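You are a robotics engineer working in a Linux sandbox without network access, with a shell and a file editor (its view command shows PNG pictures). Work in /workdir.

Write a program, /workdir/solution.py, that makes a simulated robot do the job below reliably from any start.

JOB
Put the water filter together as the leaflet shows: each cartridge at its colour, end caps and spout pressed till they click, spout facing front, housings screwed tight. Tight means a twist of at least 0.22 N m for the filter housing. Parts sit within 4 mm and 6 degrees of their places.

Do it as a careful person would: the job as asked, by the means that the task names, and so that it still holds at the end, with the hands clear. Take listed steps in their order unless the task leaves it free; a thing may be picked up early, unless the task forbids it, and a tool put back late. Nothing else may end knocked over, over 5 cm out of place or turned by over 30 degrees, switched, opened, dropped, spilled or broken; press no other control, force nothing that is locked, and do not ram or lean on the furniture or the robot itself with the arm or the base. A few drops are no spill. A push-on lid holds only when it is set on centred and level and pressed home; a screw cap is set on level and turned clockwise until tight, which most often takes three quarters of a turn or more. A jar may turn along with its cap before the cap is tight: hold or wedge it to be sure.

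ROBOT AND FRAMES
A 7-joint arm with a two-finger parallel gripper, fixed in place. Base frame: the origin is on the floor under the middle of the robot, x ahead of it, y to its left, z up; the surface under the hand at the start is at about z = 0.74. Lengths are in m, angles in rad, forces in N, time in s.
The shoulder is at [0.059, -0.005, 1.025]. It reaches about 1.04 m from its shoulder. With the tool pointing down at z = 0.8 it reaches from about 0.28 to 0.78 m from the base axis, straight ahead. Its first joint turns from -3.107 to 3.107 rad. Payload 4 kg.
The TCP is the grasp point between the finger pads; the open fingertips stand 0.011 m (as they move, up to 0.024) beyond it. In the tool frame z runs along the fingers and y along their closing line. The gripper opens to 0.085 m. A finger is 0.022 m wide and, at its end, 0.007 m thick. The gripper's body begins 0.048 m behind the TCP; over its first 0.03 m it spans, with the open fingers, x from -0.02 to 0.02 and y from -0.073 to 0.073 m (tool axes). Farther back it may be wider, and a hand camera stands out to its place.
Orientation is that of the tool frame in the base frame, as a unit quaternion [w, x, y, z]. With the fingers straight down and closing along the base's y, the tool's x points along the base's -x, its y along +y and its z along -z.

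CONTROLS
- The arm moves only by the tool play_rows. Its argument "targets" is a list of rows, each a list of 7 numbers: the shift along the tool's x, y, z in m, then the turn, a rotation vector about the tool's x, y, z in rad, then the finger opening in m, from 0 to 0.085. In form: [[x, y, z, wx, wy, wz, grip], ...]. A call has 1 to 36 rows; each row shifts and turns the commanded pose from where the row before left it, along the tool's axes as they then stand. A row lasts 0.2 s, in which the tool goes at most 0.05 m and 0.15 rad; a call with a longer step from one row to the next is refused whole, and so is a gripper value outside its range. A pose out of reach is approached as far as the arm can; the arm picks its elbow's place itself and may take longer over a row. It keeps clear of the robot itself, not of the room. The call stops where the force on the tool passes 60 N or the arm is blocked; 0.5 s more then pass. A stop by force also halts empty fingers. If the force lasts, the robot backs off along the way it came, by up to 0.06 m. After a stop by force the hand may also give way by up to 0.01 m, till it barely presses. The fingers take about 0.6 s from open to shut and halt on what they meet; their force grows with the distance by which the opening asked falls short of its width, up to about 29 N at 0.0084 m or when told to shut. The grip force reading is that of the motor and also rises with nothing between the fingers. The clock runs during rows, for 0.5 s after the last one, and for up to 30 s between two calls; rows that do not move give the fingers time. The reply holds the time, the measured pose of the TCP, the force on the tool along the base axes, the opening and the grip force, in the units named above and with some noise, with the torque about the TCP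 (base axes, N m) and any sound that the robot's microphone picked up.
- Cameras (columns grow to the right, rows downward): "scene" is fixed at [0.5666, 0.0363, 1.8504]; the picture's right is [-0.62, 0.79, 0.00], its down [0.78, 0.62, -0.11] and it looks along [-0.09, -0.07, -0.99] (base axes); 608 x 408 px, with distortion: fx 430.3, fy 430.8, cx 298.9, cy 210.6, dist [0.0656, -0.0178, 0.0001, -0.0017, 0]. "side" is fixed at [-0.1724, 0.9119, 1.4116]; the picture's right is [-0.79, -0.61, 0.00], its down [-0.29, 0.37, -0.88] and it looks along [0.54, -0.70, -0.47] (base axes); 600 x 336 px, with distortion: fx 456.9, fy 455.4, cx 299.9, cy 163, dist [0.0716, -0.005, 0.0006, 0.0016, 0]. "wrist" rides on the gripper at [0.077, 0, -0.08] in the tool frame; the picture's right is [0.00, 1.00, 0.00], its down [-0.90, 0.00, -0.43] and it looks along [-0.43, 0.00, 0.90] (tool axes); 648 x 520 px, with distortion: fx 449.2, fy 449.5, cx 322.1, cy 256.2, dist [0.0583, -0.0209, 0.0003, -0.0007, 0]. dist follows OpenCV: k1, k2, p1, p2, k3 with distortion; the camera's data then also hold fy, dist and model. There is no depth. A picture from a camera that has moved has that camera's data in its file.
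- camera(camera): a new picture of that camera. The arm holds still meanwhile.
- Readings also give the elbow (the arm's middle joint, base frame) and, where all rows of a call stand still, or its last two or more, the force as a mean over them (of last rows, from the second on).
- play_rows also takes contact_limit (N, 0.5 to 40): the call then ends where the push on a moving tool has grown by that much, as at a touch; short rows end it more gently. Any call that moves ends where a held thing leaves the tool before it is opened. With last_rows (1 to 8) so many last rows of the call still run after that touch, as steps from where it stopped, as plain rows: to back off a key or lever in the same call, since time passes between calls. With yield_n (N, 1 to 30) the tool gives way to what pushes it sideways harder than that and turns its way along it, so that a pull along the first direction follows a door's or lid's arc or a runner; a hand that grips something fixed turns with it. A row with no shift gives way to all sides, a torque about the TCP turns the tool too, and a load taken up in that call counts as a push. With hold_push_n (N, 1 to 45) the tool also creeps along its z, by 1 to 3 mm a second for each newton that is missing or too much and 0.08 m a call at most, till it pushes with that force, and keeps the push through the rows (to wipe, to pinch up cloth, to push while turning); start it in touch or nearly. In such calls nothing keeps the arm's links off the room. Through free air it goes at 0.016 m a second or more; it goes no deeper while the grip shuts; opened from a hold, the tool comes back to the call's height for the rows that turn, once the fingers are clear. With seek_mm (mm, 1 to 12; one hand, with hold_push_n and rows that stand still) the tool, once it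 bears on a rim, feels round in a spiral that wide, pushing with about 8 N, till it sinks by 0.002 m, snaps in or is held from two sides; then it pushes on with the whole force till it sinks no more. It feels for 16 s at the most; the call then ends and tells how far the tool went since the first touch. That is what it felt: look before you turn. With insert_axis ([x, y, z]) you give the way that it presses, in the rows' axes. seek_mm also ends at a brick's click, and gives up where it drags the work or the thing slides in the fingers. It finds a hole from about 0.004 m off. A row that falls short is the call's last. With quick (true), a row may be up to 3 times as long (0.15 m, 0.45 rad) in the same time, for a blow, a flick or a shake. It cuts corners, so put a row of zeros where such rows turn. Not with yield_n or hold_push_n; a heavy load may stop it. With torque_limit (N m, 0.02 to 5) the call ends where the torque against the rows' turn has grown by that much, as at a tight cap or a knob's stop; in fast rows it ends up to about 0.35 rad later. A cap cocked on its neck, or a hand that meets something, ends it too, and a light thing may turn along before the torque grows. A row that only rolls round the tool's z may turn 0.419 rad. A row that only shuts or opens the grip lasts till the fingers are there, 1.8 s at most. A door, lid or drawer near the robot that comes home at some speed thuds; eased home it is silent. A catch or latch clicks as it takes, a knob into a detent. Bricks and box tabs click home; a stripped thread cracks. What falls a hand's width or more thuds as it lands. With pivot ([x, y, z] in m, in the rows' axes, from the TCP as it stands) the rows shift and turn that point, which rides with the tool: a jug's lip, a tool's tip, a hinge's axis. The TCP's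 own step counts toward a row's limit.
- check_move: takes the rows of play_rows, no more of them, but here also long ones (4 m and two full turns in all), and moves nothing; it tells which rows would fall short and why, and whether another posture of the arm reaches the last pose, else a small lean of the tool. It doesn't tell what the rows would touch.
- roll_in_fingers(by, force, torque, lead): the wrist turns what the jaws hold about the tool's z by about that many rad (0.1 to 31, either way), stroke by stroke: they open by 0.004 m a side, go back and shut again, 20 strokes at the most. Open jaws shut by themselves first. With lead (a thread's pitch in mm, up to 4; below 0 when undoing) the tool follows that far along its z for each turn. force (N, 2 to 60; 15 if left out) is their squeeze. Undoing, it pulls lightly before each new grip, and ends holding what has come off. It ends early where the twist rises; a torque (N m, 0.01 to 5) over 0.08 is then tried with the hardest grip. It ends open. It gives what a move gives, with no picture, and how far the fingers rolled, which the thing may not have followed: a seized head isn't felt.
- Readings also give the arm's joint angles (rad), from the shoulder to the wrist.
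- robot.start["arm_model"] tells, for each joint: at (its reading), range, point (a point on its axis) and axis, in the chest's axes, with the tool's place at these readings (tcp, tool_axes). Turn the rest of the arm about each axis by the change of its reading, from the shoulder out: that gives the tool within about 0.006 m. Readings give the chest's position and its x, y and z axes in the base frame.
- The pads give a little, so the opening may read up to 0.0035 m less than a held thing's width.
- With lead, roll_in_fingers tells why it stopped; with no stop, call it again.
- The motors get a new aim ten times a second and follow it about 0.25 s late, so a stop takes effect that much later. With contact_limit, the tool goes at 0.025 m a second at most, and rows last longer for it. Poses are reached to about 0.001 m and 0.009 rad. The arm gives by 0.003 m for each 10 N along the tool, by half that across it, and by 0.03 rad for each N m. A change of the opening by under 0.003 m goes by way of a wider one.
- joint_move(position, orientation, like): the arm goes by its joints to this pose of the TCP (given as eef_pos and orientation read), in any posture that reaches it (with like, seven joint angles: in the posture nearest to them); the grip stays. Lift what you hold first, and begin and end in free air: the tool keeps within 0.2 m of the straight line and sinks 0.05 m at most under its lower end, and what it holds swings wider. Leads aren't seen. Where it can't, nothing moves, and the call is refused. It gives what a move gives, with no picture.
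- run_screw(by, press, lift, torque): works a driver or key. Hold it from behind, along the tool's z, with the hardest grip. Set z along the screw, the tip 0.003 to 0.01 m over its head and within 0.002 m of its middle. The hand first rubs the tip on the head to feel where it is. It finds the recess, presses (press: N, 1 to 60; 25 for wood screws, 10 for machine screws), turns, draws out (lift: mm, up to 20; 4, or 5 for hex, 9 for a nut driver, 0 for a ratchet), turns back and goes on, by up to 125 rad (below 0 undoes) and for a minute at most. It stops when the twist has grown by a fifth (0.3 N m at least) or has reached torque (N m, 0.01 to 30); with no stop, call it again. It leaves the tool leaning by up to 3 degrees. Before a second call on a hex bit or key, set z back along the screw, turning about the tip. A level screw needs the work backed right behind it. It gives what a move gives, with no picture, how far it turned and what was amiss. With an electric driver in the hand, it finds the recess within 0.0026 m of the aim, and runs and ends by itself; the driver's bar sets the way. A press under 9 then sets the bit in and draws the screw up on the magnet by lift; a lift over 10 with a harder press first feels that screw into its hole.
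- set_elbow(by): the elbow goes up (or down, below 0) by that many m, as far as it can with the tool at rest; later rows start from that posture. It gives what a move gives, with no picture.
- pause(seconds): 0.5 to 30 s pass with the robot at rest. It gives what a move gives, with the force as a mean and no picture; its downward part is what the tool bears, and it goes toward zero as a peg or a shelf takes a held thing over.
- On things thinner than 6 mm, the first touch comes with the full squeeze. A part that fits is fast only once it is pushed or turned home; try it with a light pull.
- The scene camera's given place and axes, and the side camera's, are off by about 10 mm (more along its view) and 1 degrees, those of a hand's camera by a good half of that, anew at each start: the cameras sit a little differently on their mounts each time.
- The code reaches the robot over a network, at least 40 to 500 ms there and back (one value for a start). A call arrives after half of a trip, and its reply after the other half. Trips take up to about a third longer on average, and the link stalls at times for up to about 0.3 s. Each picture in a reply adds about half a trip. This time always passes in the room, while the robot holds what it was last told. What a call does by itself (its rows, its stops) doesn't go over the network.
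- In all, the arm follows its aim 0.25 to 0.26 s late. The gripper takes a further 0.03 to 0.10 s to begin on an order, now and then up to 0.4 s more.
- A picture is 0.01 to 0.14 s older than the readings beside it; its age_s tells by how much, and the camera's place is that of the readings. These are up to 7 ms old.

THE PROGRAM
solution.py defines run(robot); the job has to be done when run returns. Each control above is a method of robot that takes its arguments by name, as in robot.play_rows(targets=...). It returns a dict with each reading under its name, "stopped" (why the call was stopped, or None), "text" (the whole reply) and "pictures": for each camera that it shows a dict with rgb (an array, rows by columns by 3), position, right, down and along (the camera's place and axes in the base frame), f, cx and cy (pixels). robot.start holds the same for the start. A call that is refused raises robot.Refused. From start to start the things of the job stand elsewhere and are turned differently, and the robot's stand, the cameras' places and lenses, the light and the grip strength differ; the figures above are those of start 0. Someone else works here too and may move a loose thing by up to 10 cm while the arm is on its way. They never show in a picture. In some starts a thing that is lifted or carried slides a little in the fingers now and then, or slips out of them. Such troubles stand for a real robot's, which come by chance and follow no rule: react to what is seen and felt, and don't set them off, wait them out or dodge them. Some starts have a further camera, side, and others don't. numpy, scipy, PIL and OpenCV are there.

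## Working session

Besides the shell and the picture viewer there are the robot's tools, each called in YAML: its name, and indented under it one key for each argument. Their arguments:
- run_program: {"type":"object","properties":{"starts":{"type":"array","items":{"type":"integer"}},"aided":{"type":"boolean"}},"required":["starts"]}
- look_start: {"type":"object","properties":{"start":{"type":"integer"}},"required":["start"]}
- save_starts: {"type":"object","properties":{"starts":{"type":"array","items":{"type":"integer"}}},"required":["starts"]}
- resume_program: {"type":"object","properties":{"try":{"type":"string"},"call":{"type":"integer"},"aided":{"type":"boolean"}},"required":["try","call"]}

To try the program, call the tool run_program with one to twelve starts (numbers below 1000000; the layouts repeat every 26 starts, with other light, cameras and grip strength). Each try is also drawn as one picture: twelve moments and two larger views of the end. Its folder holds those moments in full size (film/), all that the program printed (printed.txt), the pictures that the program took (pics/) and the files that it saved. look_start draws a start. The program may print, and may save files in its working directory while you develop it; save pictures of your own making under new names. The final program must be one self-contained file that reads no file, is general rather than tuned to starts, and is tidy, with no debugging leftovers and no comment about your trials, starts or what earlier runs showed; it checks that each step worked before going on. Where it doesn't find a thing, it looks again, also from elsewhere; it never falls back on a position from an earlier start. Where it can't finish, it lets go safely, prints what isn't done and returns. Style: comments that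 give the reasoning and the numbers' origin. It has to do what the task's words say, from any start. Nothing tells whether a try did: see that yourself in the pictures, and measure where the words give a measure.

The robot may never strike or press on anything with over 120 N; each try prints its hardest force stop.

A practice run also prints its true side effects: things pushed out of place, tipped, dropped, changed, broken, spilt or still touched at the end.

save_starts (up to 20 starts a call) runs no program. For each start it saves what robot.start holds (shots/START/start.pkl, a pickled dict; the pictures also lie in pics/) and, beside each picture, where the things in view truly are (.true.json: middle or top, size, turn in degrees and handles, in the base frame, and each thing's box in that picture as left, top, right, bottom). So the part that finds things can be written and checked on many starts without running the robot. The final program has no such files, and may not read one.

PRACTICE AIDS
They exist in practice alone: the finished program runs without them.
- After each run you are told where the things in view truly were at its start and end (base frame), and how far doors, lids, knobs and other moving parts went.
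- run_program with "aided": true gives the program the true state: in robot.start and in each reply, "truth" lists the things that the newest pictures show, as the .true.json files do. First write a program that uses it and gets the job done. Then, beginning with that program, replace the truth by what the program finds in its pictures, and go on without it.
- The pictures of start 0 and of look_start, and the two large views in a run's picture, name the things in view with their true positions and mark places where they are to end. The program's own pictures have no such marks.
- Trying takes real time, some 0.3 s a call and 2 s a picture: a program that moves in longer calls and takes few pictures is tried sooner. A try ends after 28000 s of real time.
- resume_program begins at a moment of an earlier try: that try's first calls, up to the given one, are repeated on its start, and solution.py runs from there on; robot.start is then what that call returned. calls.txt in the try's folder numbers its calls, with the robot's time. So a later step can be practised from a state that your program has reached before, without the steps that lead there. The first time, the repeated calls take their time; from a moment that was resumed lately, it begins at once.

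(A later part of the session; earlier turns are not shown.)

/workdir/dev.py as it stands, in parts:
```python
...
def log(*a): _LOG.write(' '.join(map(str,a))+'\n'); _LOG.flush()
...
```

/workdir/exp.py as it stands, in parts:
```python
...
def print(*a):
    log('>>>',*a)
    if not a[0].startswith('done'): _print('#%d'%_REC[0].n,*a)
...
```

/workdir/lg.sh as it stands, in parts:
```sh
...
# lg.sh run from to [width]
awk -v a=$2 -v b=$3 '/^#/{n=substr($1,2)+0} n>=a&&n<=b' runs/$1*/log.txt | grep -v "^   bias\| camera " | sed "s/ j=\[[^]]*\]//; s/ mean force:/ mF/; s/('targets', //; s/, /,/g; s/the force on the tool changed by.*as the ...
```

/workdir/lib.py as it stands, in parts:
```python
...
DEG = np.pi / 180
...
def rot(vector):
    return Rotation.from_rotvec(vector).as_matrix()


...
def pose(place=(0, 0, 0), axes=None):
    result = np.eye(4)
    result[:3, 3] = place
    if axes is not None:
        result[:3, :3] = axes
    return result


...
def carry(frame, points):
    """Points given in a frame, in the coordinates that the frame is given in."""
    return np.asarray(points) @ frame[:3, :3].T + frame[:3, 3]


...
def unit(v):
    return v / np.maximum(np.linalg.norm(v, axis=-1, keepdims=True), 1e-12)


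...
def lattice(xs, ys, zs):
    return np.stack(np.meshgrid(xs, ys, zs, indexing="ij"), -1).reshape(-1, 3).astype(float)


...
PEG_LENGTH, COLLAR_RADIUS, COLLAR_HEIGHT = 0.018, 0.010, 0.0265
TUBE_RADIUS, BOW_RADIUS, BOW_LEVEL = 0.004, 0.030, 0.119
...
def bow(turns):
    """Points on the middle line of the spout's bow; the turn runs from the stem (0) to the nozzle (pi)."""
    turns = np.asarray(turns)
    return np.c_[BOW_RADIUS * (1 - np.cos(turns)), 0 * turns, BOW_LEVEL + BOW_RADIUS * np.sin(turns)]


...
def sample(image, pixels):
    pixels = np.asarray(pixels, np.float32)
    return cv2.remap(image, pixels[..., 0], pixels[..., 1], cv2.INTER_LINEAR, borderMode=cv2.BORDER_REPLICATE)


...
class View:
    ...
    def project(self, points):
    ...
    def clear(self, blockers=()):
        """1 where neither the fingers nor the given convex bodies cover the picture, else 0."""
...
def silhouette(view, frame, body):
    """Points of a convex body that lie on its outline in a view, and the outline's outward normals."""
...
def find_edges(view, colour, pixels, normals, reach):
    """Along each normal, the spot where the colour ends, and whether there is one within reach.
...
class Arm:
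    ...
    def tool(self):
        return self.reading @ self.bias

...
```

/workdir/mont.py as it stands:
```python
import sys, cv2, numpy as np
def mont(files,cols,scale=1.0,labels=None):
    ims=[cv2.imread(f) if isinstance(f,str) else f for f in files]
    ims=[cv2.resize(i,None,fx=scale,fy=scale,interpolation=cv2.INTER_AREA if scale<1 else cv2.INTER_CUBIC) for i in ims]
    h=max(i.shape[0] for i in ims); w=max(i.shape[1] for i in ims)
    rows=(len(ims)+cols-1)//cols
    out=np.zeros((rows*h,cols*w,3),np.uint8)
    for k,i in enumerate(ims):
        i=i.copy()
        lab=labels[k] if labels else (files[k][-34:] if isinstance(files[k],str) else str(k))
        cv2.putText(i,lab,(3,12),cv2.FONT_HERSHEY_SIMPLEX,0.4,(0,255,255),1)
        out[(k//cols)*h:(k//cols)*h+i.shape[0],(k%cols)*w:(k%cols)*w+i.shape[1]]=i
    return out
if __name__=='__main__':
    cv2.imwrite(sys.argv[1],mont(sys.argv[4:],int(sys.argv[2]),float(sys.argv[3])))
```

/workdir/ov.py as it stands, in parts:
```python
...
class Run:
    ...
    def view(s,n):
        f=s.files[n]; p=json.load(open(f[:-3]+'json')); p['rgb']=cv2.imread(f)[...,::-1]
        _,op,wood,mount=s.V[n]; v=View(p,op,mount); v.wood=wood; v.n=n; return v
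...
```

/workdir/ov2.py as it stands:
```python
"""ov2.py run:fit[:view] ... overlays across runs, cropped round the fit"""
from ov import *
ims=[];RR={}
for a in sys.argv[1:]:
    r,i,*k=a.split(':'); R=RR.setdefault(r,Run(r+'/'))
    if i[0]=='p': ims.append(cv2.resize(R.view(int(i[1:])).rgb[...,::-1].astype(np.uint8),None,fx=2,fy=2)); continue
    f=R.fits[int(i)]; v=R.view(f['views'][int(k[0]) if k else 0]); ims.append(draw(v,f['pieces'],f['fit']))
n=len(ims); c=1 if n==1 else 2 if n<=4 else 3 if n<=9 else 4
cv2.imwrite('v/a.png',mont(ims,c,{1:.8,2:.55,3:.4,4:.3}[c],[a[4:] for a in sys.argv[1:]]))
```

```bash
cd /workdir; cat zoom.py; cat ov.py | head -50; python3 zoom.py 018_start10:131 018_start10:132 018_start10:134 018_start10:135; python3 ov2.py 018_start10:p377 >/dev/null; cp v/a.png v/b.png; python3 zoom.py 018_start10:131 018_start10:132 018_start10:134 018_start10:135
```

```text
"""zoom.py run:fit ... : overlay cropped, edge hits green, misses red"""
from ov import *
def marks(v,pieces,frame,k=3,gain=1.5):
    im=cv2.resize(cv2.convertScaleAbs(v.rgb[...,::-1].astype(np.uint8),alpha=gain),None,fx=k,fy=k,interpolation=cv2.INTER_CUBIC); allp=[]
    m=v.clear()
    for c,b,*_ in pieces:
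        p,n=silhouette(v,frame,b); px=v.project(carry(frame,p)); e,g=find_edges(v,c,px,n,2.5); r=((px-e)*n).sum(1); allp.append(px)
        sh=sample(m,px[None])[0]>.5
        for x,ok,gg,s in zip((px+.5)*k-.5,abs(r)<1.2,g,sh):
            if s: cv2.circle(im,(int(round(x[0])),int(round(x[1]))),1,(0,255,0) if ok and gg else (0,0,255) if gg else (0,255,255),-1)
    P=np.vstack(allp); c=(P.min(0)+P.max(0))/2*k; h=int(np.ptp(P,axis=0).max()*k/2+30)
    im=cv2.copyMakeBorder(im,h,h,h,h,cv2.BORDER_CONSTANT); x,y=c.astype(int)
    return cv2.resize(im[y:y+2*h,x:x+2*h],(760,760),interpolation=cv2.INTER_AREA)
if __name__=='__main__':
    ims=[];RR={}
    for a in sys.argv[1:]:
        r,i,*k=a.split(':'); R=RR.setdefault(r,Run(r+'/')); f=R.fits[int(i)]; ims.append(marks(R.view(f['views'][0]),f['pieces'],f['fit']))
    n=len(ims); c=1 if n==1 else 2 if n<=4 else 3
    cv2.imwrite('v/a.png',mont(ims,c,{1:1,2:1,3:.67}[c],[a[4:] for a in sys.argv[1:]]))
"""ov.py run fit... : overlay fits"""
from lib import *
import pickle,json,glob,sys
from mont import mont
class Run:
    def __init__(s,run):
        s.d=glob.glob(f'runs/{run}'+('' if run[-1]=='/' else '*'))[0]; V,s.fits=pickle.load(open(s.d+'/fits.pkl','rb')); s.V={v[0]:v for v in V}
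        s.files=sorted(glob.glob(s.d+'/pics/*_wrist.png'),key=lambda f:int(f.split('/')[-1].split('_')[0]))
        s.files=dict(zip([v[0] for v in V][::-1],s.files[::-1]))
    def view(s,n):
        f=s.files[n]; p=json.load(open(f[:-3]+'json')); p['rgb']=cv2.imread(f)[...,::-1]
        _,op,wood,mount=s.V[n]; v=View(p,op,mount); v.wood=wood; v.n=n; return v
def draw(v,pieces,frame,col=(0,255,0),im=None,k=2):
    if im is None: im=cv2.resize(v.rgb[...,::-1].astype(np.uint8),None,fx=k,fy=k,interpolation=cv2.INTER_CUBIC)
    for c,b,*_ in pieces:
        p,_=silhouette(v,frame,b)
        for x in (v.project(carry(frame,p))+.5)*k-.5: cv2.circle(im,(int(round(x[0])),int(round(x[1]))),1,col,-1)
    return im
if __name__=='__main__':
    R=Run(sys.argv[1]); ims=[]
    for a in sys.argv[2:]:
        if a[0]=='p': ims.append(cv2.resize(R.view(int(a[1:])).rgb[...,::-1].astype(np.uint8),None,fx=2,fy=2)); continue
        f=R.fits[int(a)]; v=R.view(f['views'][0]); ims.append(draw(v,f['pieces'],f['fit']))
    n=len(ims); c=1 if n==1 else 2 if n<=4 else 3 if n<=9 else 4
    cv2.imwrite('v/a.png',mont(ims,c,{1:1,2:.6,3:.4,4:.3}[c],sys.argv[2:]))Traceback (most recent call last):
  File "/workdir/ov2.py", line 6, in <module>
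    if i[0]=='p': ims.append(cv2.resize(R.view(int(i[1:])).rgb[...,::-1].astype(np.uint8),None,fx=2,fy=2)); continue
                                        ~~~~~~^^^^^^^^^^^^
  File "/workdir/ov.py", line 11, in view
    f=s.files[n]; p=json.load(open(f[:-3]+'json')); p['rgb']=cv2.imread(f)[...,::-1]
      ~~~~~~~^^^
KeyError: 377
```

```bash
cd /workdir; python3 zoom.py 018_start10:131 018_start10:132; cp v/a.png v/b.png; python3 ov2.py 018_start10:p371 018_start10:p378
```

```text
(no output)
```

View /workdir/v/a.png

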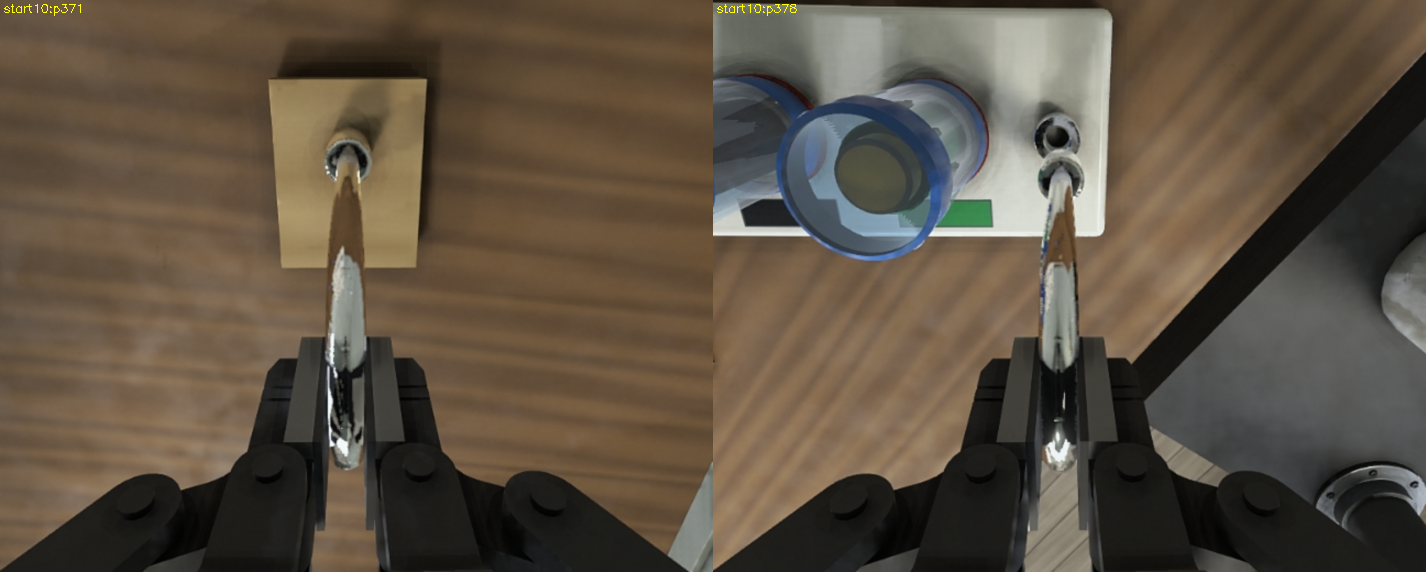

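View /workdir/v/b.png

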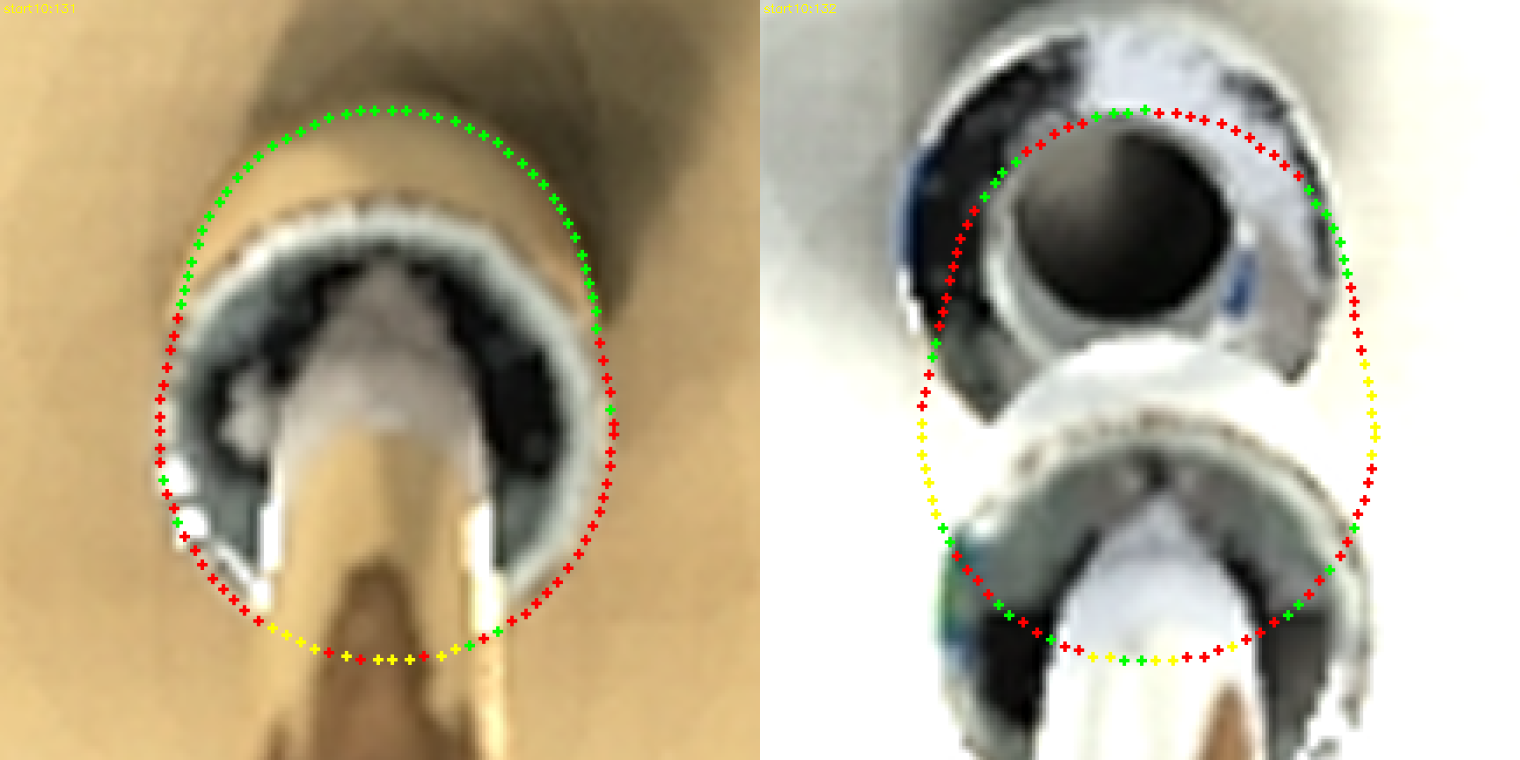

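```bash
cd /workdir; awk '/^#/{n=substr($1,2)+0} n>=378&&n<=392 || n>=424&&n<=429' runs/018_start5/log.txt | grep -v "^   \(bias\|off\)\| camera " | sed 's/ F=.* j=/ j=/; s/, /,/g' | cut -c1-250
```

```text
#378 923.1  move<travel<pick 2 p=[579.4,-420.2,961.2] j=[-0.8,0.7,0.1,1.4,-0.8,0.8,-1.8] 
#379 924.2  move<travel<pick 2 p=[578.6,-419.6,946.2] j=[-0.8,0.7,0.1,1.4,-0.8,0.8,-1.7] 
#380 925.2  hold_still<look<look 1 p=[578.7,-419.5,946.9] j=[-0.8,0.7,0.1,1.4,-0.8,0.8,-1.7] mean force: [-0.29,-0.05,-0.16]
   fit 130 fit_block<refit any q=0.89 seen=0.55 at=[638.8,-420.3,739.5] d=[0.1,0.3,0.0] r=[0.0,0.0,-0.3] 
#382 929.0  feel<pick<bring [('targets',13),('contact_limit',4)] p=[601.0,-419.9,917.5] j=[-0.8,0.7,0.1,1.4,-0.9,0.7,-1.7] 
#383 930.2  hold_still<set_fingers<grasp 1 p=[600.8,-419.9,917.6] j=[-0.8,0.7,0.1,1.4,-0.9,0.7,-1.7] mean force: [-0.19,-0.15,0.03]
#384 931.4  hold_still<set_fingers<grasp 1 p=[600.8,-419.9,917.6] j=[-0.8,0.7,0.1,1.4,-0.9,0.7,-1.7] mean force: [-0.08,0.09,0.05]
#385 932.4  hold_still<look<look 1 p=[600.8,-419.9,917.6] j=[-0.8,0.7,0.1,1.4,-0.9,0.7,-1.7] mean force: [0.17,0.12,0.47]
   fit 131 fit_held<grasp grey q=0.62 seen=1.00 at=[638.4,-420.5,762.9] d=[0.3,0.1,-0.2] r=[-0.06,0.14,0.0] 
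#387 934.5  move<pick<bring 5 p=[601.1,-420.3,938.2] j=[-0.8,0.7,0.1,1.4,-0.8,0.8,-1.8] 
#388 937.1  move<travel<line_up 7 p=[599.6,-419.7,1071.6] j=[-0.7,0.6,0.2,1.2,-0.7,1.1,-2.0] 
#389 943.1  move<travel<line_up 36 p=[562.0,-101.9,1072.9] j=[-0.6,0.9,-0.6,0.6,-0.0,2.1,-1.0] out of reach,approached as far as the arm can: row 25 (row 25: joint 6 at its end (1 is at the shoulder); short by 0.009 m and 0.07 rad)
>>> spout: a pose was out of the arm's reach
#390 944.3  move<stand_clear<attempt 2 p=[562.4,-102.9,1078.8] j=[-0.6,0.9,-0.6,0.6,-0.1,2.1,-1.0] out of reach,approached as far as the arm can: row 2 (row 2: joint 6 at its end (1 is at the shoulder); short by 0.004 m and 0.017 rad)
>>> spout: a pose was out of the arm's reach
#391 945.5  move<stand_clear<attempt 2 p=[561.7,-103.6,1087.9] j=[-0.6,0.9,-0.6,0.6,-0.1,2.0,-1.1] 
#392 947.1  wind_wrist<stand_clear<attempt 4 p=[561.7,-103.5,1087.5] j=[-0.6,0.9,-0.6,0.6,-0.1,2.0,-1.1] mean force: [-0.12,0.17,-0.43]
   fit 138 fit_held<grasp grey q=0.65 seen=1.00 at=[639.6,-420.0,762.9] d=[0.6,-0.5,-0.3] r=[0.21,0.26,0.0] 
#425 1014.5  move<pick<bring 5 p=[603.4,-420.2,937.3] j=[-1.0,0.7,-0.2,1.4,-0.5,0.7,-2.0] 
#426 1016.9  move<travel<line_up 7 p=[604.3,-418.8,1072.0] j=[-0.9,0.6,-0.1,1.1,-0.4,1.0,-2.2] 
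#427 1022.7  move<travel<line_up 36 p=[565.6,-109.4,1071.1] j=[-0.6,1.0,-0.7,0.6,0.0,2.1,-1.1] out of reach,approached as far as the arm can: row 24 (row 24: joint 6 at its end (1 is at the shoulder); short by 0.006 m and 0.052 rad)
>>> spout: a pose was out of the arm's reach
=== checkpoint spout call 427
#428 1024.1  move<stand_clear<finish 2 p=[566.4,-110.5,1081.5] j=[-0.7,1.0,-0.8,0.6,0.1,2.1,-1.2] 
#429 1025.8  wind_wrist<stand_clear<finish 4 p=[566.4,-110.6,1081.7] j=[-0.7,1.0,-0.8,0.6,0.1,2.1,-1.2] mean force: [-0.1,-0.13,-0.81]
```

```bash
cd /workdir
cat > sp1.py <<'E'
from ov import *
import re
cases=[]
for d in sorted(glob.glob('runs/01[78]_start*')):
    L=open(d+'/log.txt').read()
    ids=[(int(m.group(1)),m.group(2)) for m in re.finditer(r'fit (\d+) fit_held<(\w+) grey',L)]
    if not ids: continue
    R=Run(d[5:]+'/')
    for i,who in ids: cases.append((d[5:],i,who,R))
if __name__=='__main__':
    ims=[];lab=[]
    for d,i,who,R in cases:
        f=R.fits[i]; v=R.view(f['views'][0]); c=v.project(carry(f['start'],[0,0,COLLAR_HEIGHT])).astype(int)
        im=cv2.copyMakeBorder(v.rgb[...,::-1].astype(np.uint8),60,60,60,60,0)[c[1]+60-50:c[1]+60+50,c[0]+60-40:c[0]+60+40]
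        ims.append(cv2.resize(im,None,fx=2,fy=2,interpolation=cv2.INTER_CUBIC)); lab.append(f'{d[9:]}:{i} {who[0]}')
    print(len(ims)); cv2.imwrite('v/a.png',mont(ims,10,1,lab))
E
python3 sp1.py
```

```text
31
```

View /workdir/v/a.png

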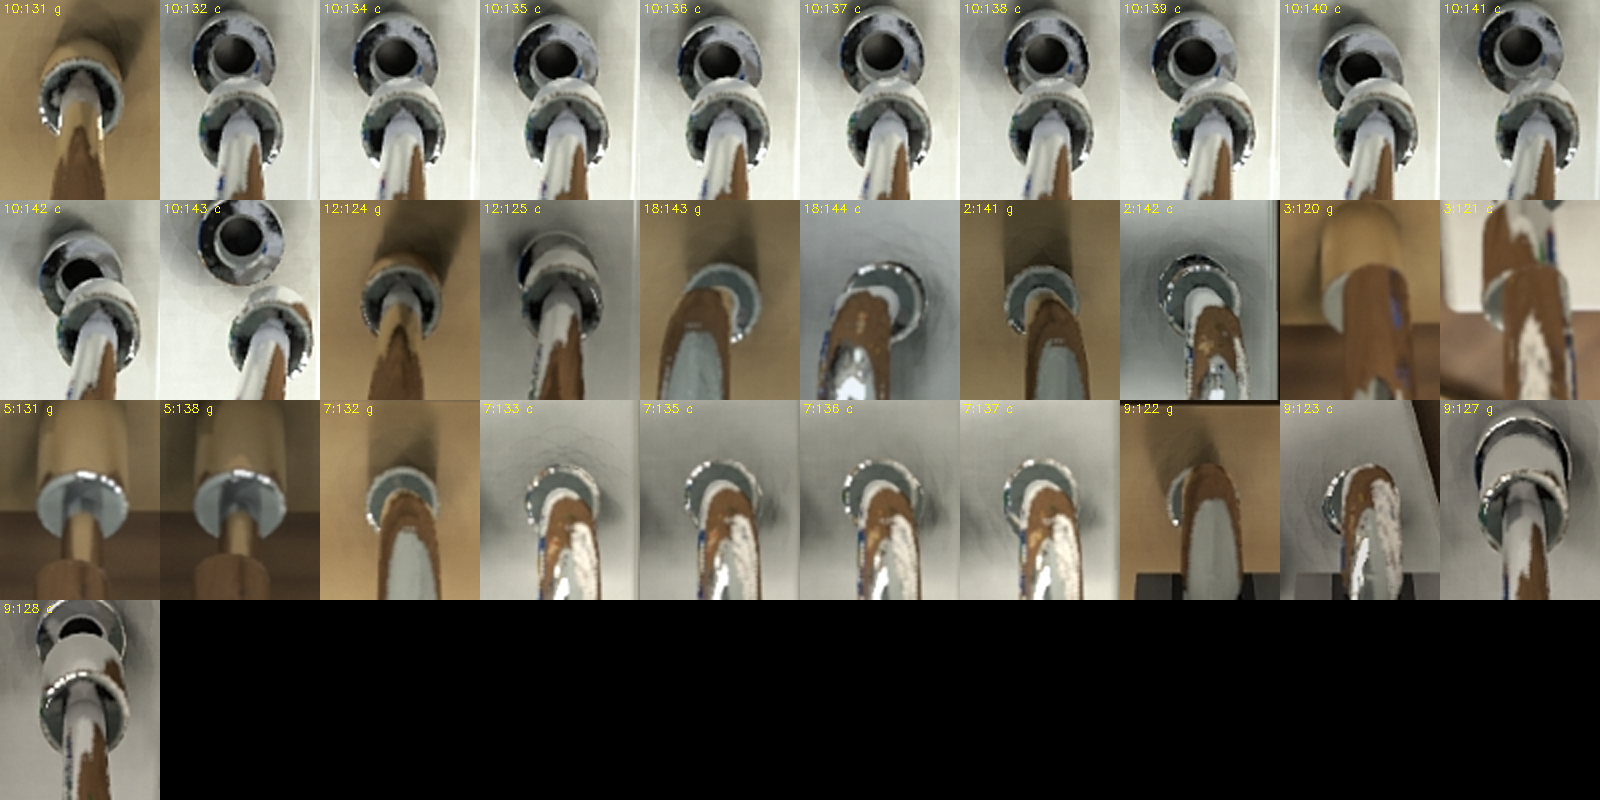

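```bash
cd /workdir; cat > sp2.py <<'E'
from sp1 import *
def tube(a,b,r): 
    return np.vstack([p+r*unit(lattice([-1,0,1],[-1,0,1],[-1,1])) for p in (a,b)])
line=np.vstack([[[0,0,COLLAR_HEIGHT+.003]],bow(np.linspace(0,np.pi,9)),[[2*BOW_RADIUS,0,.1]]])
TUBE=[tube(a,b,.0048) for a,b in zip(line,line[1:])]
def rim_score(v,frame,lg,base=None):
    t=np.arange(64)*2*np.pi/64; u=np.c_[np.cos(t),np.sin(t),0*t]
    rs=np.arange(.0075,.0112,.00025)
    P=v.project(carry(frame,u[:,None]*rs[None,:,None]+[0,0,COLLAR_HEIGHT-.0005]))
    m=np.ones(lg.shape[:2],np.uint8)
    for b in TUBE: cv2.fillConvexPoly(m,cv2.convexHull(np.round(v.project(carry(frame,b))).astype(np.int32)),0)
    ok=(sample(m.astype(np.float32)*v.mask,P).min(1)>.5)
    L=sample(lg,P); g=np.linalg.norm(np.diff(L,axis=1),axis=2)
    # tangential
    T=np.linalg.norm(np.roll(L,1,0)-np.roll(L,-1,0),axis=2)[:,1:]*(.00025/(2*2*np.pi/64*.0095))
    return g[ok],T[ok],ok.mean()
if __name__=='__main__':
  rows=[]
  for d,i,who,R in cases:
    if d.endswith('10') and 135<i<142: continue
    f=R.fits[i]; v=R.view(f['views'][0]); v.mask=v.clear(); lg=np.log(cv2.GaussianBlur(v.rgb,(0,0),.6)+15)
    piv=carry(f['start'],f['pivot']); best=[]
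    angs=np.arange(-7,7.01,.25)
    for a in angs:
        s=[]
        for b in (-.5,-.25,0,.25,.5):
            fr=pose(piv,rot(v.tool[:3,:3]@[b*DEG,a*DEG,0]))@pose(-piv)@f['start']
            g,T,vis=rim_score(v,fr,lg)
            e=np.clip(g-2*T,0,.15)[:,3:11].mean(1) if len(g) else np.zeros(1)
            s.append(e.sum()/max(len(e),20))
        best.append(max(s))
    best=np.array(best); k=best.argmax(); far=abs(angs-angs[k])>1
    g,T,vis=rim_score(v,f['start'],lg)
    print(d[9:],i,who[0],'vis %.2f peak %.2f deg %.3f second %.3f at %.2f  zero %.3f'%(vis,angs[k],best[k],best[far].max(),angs[far][best[far].argmax()],best[abs(angs)<.3].max()), np.round(g.mean(0)*100).astype(int).tolist() if who=='grasp' and len(g) else '')
E
python3 sp2.py
```

```text
10 131 g vis 0.81 peak -0.50 deg 0.080 second 0.059 at 2.00  zero 0.080 [29, 29, 26, 22, 17, 11, 11, 11, 11, 9, 7, 7, 5, 4]
10 132 c vis 0.81 peak -3.75 deg 0.080 second 0.078 at 4.75  zero 0.011 
10 134 c vis 0.81 peak 4.50 deg 0.081 second 0.079 at -3.75  zero 0.011 
10 135 c vis 0.81 peak -4.00 deg 0.077 second 0.067 at 4.00  zero 0.008 
10 142 c vis 0.81 peak 2.75 deg 0.061 second 0.038 at 1.50  zero 0.037 
10 143 c vis 0.81 peak 6.75 deg 0.081 second 0.041 at 4.75  zero 0.012 
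12 124 g vis 0.81 peak -0.50 deg 0.064 second 0.055 at 0.75  zero 0.057 [19, 20, 17, 15, 14, 12, 11, 8, 7, 7, 7, 8, 8, 6]
12 125 c vis 0.81 peak -0.25 deg 0.069 second 0.052 at 1.50  zero 0.069 
18 143 g vis 0.67 peak -0.25 deg 0.074 second 0.031 at -1.50  zero 0.074 [12, 12, 10, 7, 8, 10, 14, 16, 15, 12, 8, 6, 5, 4]
18 144 c vis 0.67 peak 0.25 deg 0.074 second 0.051 at -1.00  zero 0.074 
2 141 g vis 0.72 peak -0.25 deg 0.067 second 0.031 at -2.75  zero 0.067 [12, 14, 14, 12, 9, 9, 9, 12, 15, 16, 13, 8, 3, 3]
2 142 c vis 0.72 peak 0.00 deg 0.070 second 0.055 at 1.25  zero 0.070 
3 120 g vis 0.33 peak -0.50 deg 0.067 second 0.027 at 5.75  zero 0.059 [2, 3, 4, 5, 6, 6, 7, 7, 8, 8, 9, 9, 8, 8]
3 121 c vis 0.33 peak -0.25 deg 0.058 second 0.041 at 3.50  zero 0.058 
5 131 g vis 0.83 peak -1.00 deg 0.065 second 0.025 at 0.25  zero 0.049 [8, 8, 9, 9, 9, 10, 8, 6, 5, 6, 6, 7, 7, 7]
5 138 g vis 0.81 peak -0.75 deg 0.063 second 0.025 at 0.50  zero 0.057 [4, 6, 8, 10, 11, 10, 8, 7, 8, 8, 7, 8, 8, 7]
7 132 g vis 0.70 peak -0.50 deg 0.072 second 0.029 at 0.75  zero 0.071 [11, 9, 8, 9, 13, 14, 16, 15, 12, 8, 6, 5, 5, 4]
7 133 c vis 0.70 peak -0.75 deg 0.049 second 0.034 at -2.75  zero 0.042 
7 135 c vis 0.66 peak 0.50 deg 0.058 second 0.033 at -1.50  zero 0.054 
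7 136 c vis 0.66 peak 0.50 deg 0.059 second 0.035 at -1.50  zero 0.057 
7 137 c vis 0.67 peak 0.25 deg 0.066 second 0.045 at -1.50  zero 0.066 
9 122 g vis 0.34 peak 0.00 deg 0.073 second 0.038 at -1.25  zero 0.073 [10, 13, 16, 15, 9, 7, 9, 10, 14, 13, 10, 5, 3, 2]
9 123 c vis 0.34 peak -0.50 deg 0.062 second 0.042 at 0.75  zero 0.059 
9 127 g vis 0.83 peak 4.25 deg 0.090 second 0.080 at 2.75  zero 0.036 [10, 10, 9, 9, 9, 7, 8, 10, 10, 11, 13, 14, 11, 9]
9 128 c vis 0.83 peak -1.75 deg 0.098 second 0.066 at 6.50  zero 0.038 
```

```bash
cd /workdir; for s in 9 7; do echo == $s; n=$(grep -n 'fit_held<grasp grey' runs/018_start$s/log.txt | head -1 | cut -d: -f1); tail -n +$n runs/018_start$s/log.txt | grep "grey\|feel" | grep -v check_base | sed "s/ j=\[[^]]*\]//; s/ F=.*w=/ w=/; s/\[('targets'[^]]*\]//; s/the force on the tool changed by.*as the tool got/TOUCH/; s/, /,/g" | cut -c1-170; done; grep -h "fit_held<[a-z_]* grey" runs/018_start{2,3,12,18}/log.txt | sed 's/, /,/g' | cut -c1-150
```

```text
== 9
   fit 122 fit_held<grasp grey q=0.48 seen=1.00 at=[767.5,-487.0,763.3] d=[0.3,1.3,0.1] r=[-0.5,0.14,0.0] 
   fit 123 fit_held<check_hold grey q=0.55 seen=1.00 at=[736.6,-61.8,810.8] d=[-1.8,0.6,-0.6] r=[-0.26,-0.71,0.0] 
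#368 954.2  feel<lower<fit_spout  p=[726.1,-92.5,944.4] w=8.9/28 
   fit 125 fit_base<refit grey q=1.00 seen=0.33 at=[582.6,-51.3,767.7] d=[0.4,-0.0,0.0] r=[0.0,0.0,-0.34] 
   fit 126 fit_base<refit grey q=1.00 seen=0.31 at=[582.7,-51.0,767.7] d=[0.4,0.2,0.0] r=[0.0,0.0,-0.31] 
#378 971.3  feel<pick<bring  p=[722.9,-98.6,939.5] w=28.1/0 
   fit 127 fit_held<grasp grey q=0.55 seen=1.00 at=[736.9,-58.2,785.6] d=[1.4,0.9,-0.5] r=[-0.35,0.55,0.0] 
   fit 128 fit_held<check_hold grey q=0.57 seen=1.00 at=[736.1,-60.5,811.3] d=[-1.8,0.7,0.7] r=[-0.29,-0.74,-0.0] 
#390 988.9  feel<lower<press_home  p=[734.5,-87.8,940.7] w=9.1/27 heard: snap | stopped in row 9: TOUCH
== 7
   fit 132 fit_held<grasp grey q=0.41 seen=1.00 at=[736.3,-460.5,762.9] d=[-1.3,0.6,-0.3] r=[-0.22,-0.51,-0.0] 
   fit 133 fit_held<check_hold grey q=0.61 seen=1.00 at=[589.3,-137.2,810.5] d=[-2.8,0.1,-0.7] r=[-0.03,-1.11,0.0] 
#405 863.3  feel<lower<press_home  p=[581.3,-167.6,955.5] w=9.0/32 stopped in row 5: TOUCH
   fit 135 fit_held<check_hold grey q=0.48 seen=1.00 at=[588.9,-134.3,805.5] d=[-0.0,-0.2,-0.0] r=[0.09,-0.0,-0.0] 
#410 867.8  feel<lower<press_home  p=[582.3,-166.7,955.5] w=9.0/32 stopped in row 4: TOUCH
   fit 136 fit_held<check_hold grey q=0.59 seen=1.00 at=[587.7,-133.9,807.4] d=[0.1,-0.7,0.0] r=[0.29,0.03,0.0] 
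#415 872.2  feel<lower<press_home  p=[582.9,-165.8,955.6] w=9.0/32 stopped in row 4: TOUCH
   fit 137 fit_held<check_hold grey q=0.62 seen=1.00 at=[590.2,-133.1,807.1] d=[-0.0,-0.2,-0.0] r=[0.08,-0.01,-0.0] 
#420 877.9  feel<lower<press_home  p=[582.4,-167.8,940.3] w=9.0/32 heard: snap | stopped in row 9: TOUCH
   fit 141 fit_held<grasp grey q=0.45 seen=1.00 at=[736.6,-423.2,762.9] d=[-0.5,0.7,-0.1] r=[-0.27,-0.19,0.0] 
   fit 142 fit_held<check_hold grey q=0.44 seen=1.00 at=[696.6,51.8,810.2] d=[-0.0,0.3,-0.0] r=[-0.12,-0.01,0.0] 
   fit 120 fit_held<grasp grey q=0.54 seen=1.00 at=[674.7,-479.9,763.1] d=[0.7,0.3,-0.2] r=[-0.12,0.27,0.0] 
   fit 121 fit_held<check_hold grey q=0.53 seen=1.00 at=[588.9,83.6,811.7] d=[0.5,0.3,-0.1] r=[-0.11,0.21,-0.0] 
   fit 124 fit_held<grasp grey q=0.43 seen=1.00 at=[580.1,-457.2,762.2] d=[-2.0,0.4,0.2] r=[-0.13,-0.74,-0.0] 
   fit 125 fit_held<check_hold grey q=0.66 seen=1.00 at=[306.8,-17.9,812.1] d=[-0.1,-0.0,0.0] r=[0.01,-0.05,-0.0] 
   fit 143 fit_held<grasp grey q=0.62 seen=1.00 at=[670.6,-534.7,763.1] d=[-0.7,-0.9,-0.1] r=[0.36,-0.25,-0.0] 
   fit 144 fit_held<check_hold grey q=0.54 seen=1.00 at=[551.3,-71.6,812.5] d=[0.1,0.5,0.0] r=[-0.19,0.05,-0.0] 
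```

```bash
cd /workdir; grep -h -B3 "base is not where" runs/018_start7/log.txt runs/018_start18/log.txt | grep "fit " | sed 's/, /,/g' | cut -c1-150; grep -h -B12 "can't set the gasket" runs/018_start15/log.txt | grep "fit " | sed 's/, /,/g' | cut -c1-150; grep -h "fit_held<grasp red" runs/018_start15/log.txt | sed 's/, /,/g' | cut -c1-150
```

```text
   fit 23 fit_held<check_hold red q=0.92 seen=0.77 at=[442.3,-96.2,802.2] d=[-0.1,0.0,0.1] r=[-0.22,-0.05,-0.0] 
   fit 24 fit_base<check_base grey q=0.57 seen=0.52 at=[440.9,-96.2,767.7] d=[-0.2,0.0,0.0] r=[0.0,0.0,-0.05] 
   fit 13 fit_held<check_hold red q=1.00 seen=0.74 at=[332.3,-174.4,802.6] d=[0.0,-0.0,-0.1] r=[-0.07,0.16,0.0] 
   fit 14 fit_base<check_base grey q=0.51 seen=0.12 at=[411.3,-138.2,767.7] d=[-0.3,-0.3,0.0] r=[0.0,0.0,0.21] 
   fit 23 fit_held<check_hold red q=1.00 seen=0.75 at=[332.3,-175.7,801.5] d=[0.1,-0.0,-0.2] r=[-0.05,0.4,-0.0] 
   fit 24 fit_base<check_base grey q=0.49 seen=0.12 at=[411.5,-137.8,767.7] d=[-0.1,0.1,0.0] r=[0.0,0.0,0.11] 
   fit 34 fit_held<check_hold red q=0.96 seen=0.68 at=[555.3,212.7,806.1] d=[1.4,-0.0,-4.8] r=[1.84,0.54,0.0] 
   fit 35 fit_base<check_base grey q=0.99 seen=0.73 at=[548.4,124.1,767.6] d=[-0.2,-0.4,0.0] r=[0.0,0.0,-0.0] 
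   fit 10 fit_held<grasp red q=0.99 seen=0.75 at=[486.7,402.2,756.3] d=[0.3,0.0,-0.6] r=[-0.74,0.41,0.0] 
   fit 24 fit_held<grasp red q=0.99 seen=0.75 at=[447.6,478.6,757.1] d=[0.3,-0.2,-1.4] r=[2.98,0.36,0.0] 
   fit 25 fit_held<grasp red q=0.98 seen=0.76 at=[447.6,478.3,756.2] d=[0.1,0.0,-0.6] r=[-0.78,0.2,-0.0] 
   fit 33 fit_held<grasp red q=0.99 seen=0.74 at=[409.1,552.9,756.3] d=[-0.2,0.0,-0.6] r=[-1.78,-0.13,-0.0] 
   fit 41 fit_held<grasp red q=1.00 seen=0.73 at=[408.3,553.8,756.1] d=[0.0,-0.1,-0.4] r=[0.44,0.49,0.0] 
```

```bash
cd /workdir; python3 - <<'E'
from zoom import *
ims=[]
for r,i in (('018_start7',24),('018_start18',14),('018_start15',34)):
    R=Run(r+'/'); f=R.fits[i]; v=R.view(f['views'][0])
    im=v.rgb[...,::-1].astype(np.uint8).copy(); m=v.clear(f['blockers'])
    for c,b,*_ in f['pieces']:
        p,n=silhouette(v,f['fit'],b); px=v.project(carry(f['fit'],p)); e,g=find_edges(v,c,px,n,2.5); rr=((px-e)*n).sum(1); sh=sample(m,px[None])[0]>.5
        for x,ok,gg,s in zip(px,abs(rr)<1.2,g,sh):
            if s: cv2.circle(im,(int(round(x[0])),int(round(x[1]))),1,(0,255,0) if ok and gg else (0,0,255) if gg else (0,255,255),-1)
    ims.append(im)
cv2.imwrite('v/a.png',mont(ims,3,.85,['7','18','15']))
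E
```

```text
(no output)
```

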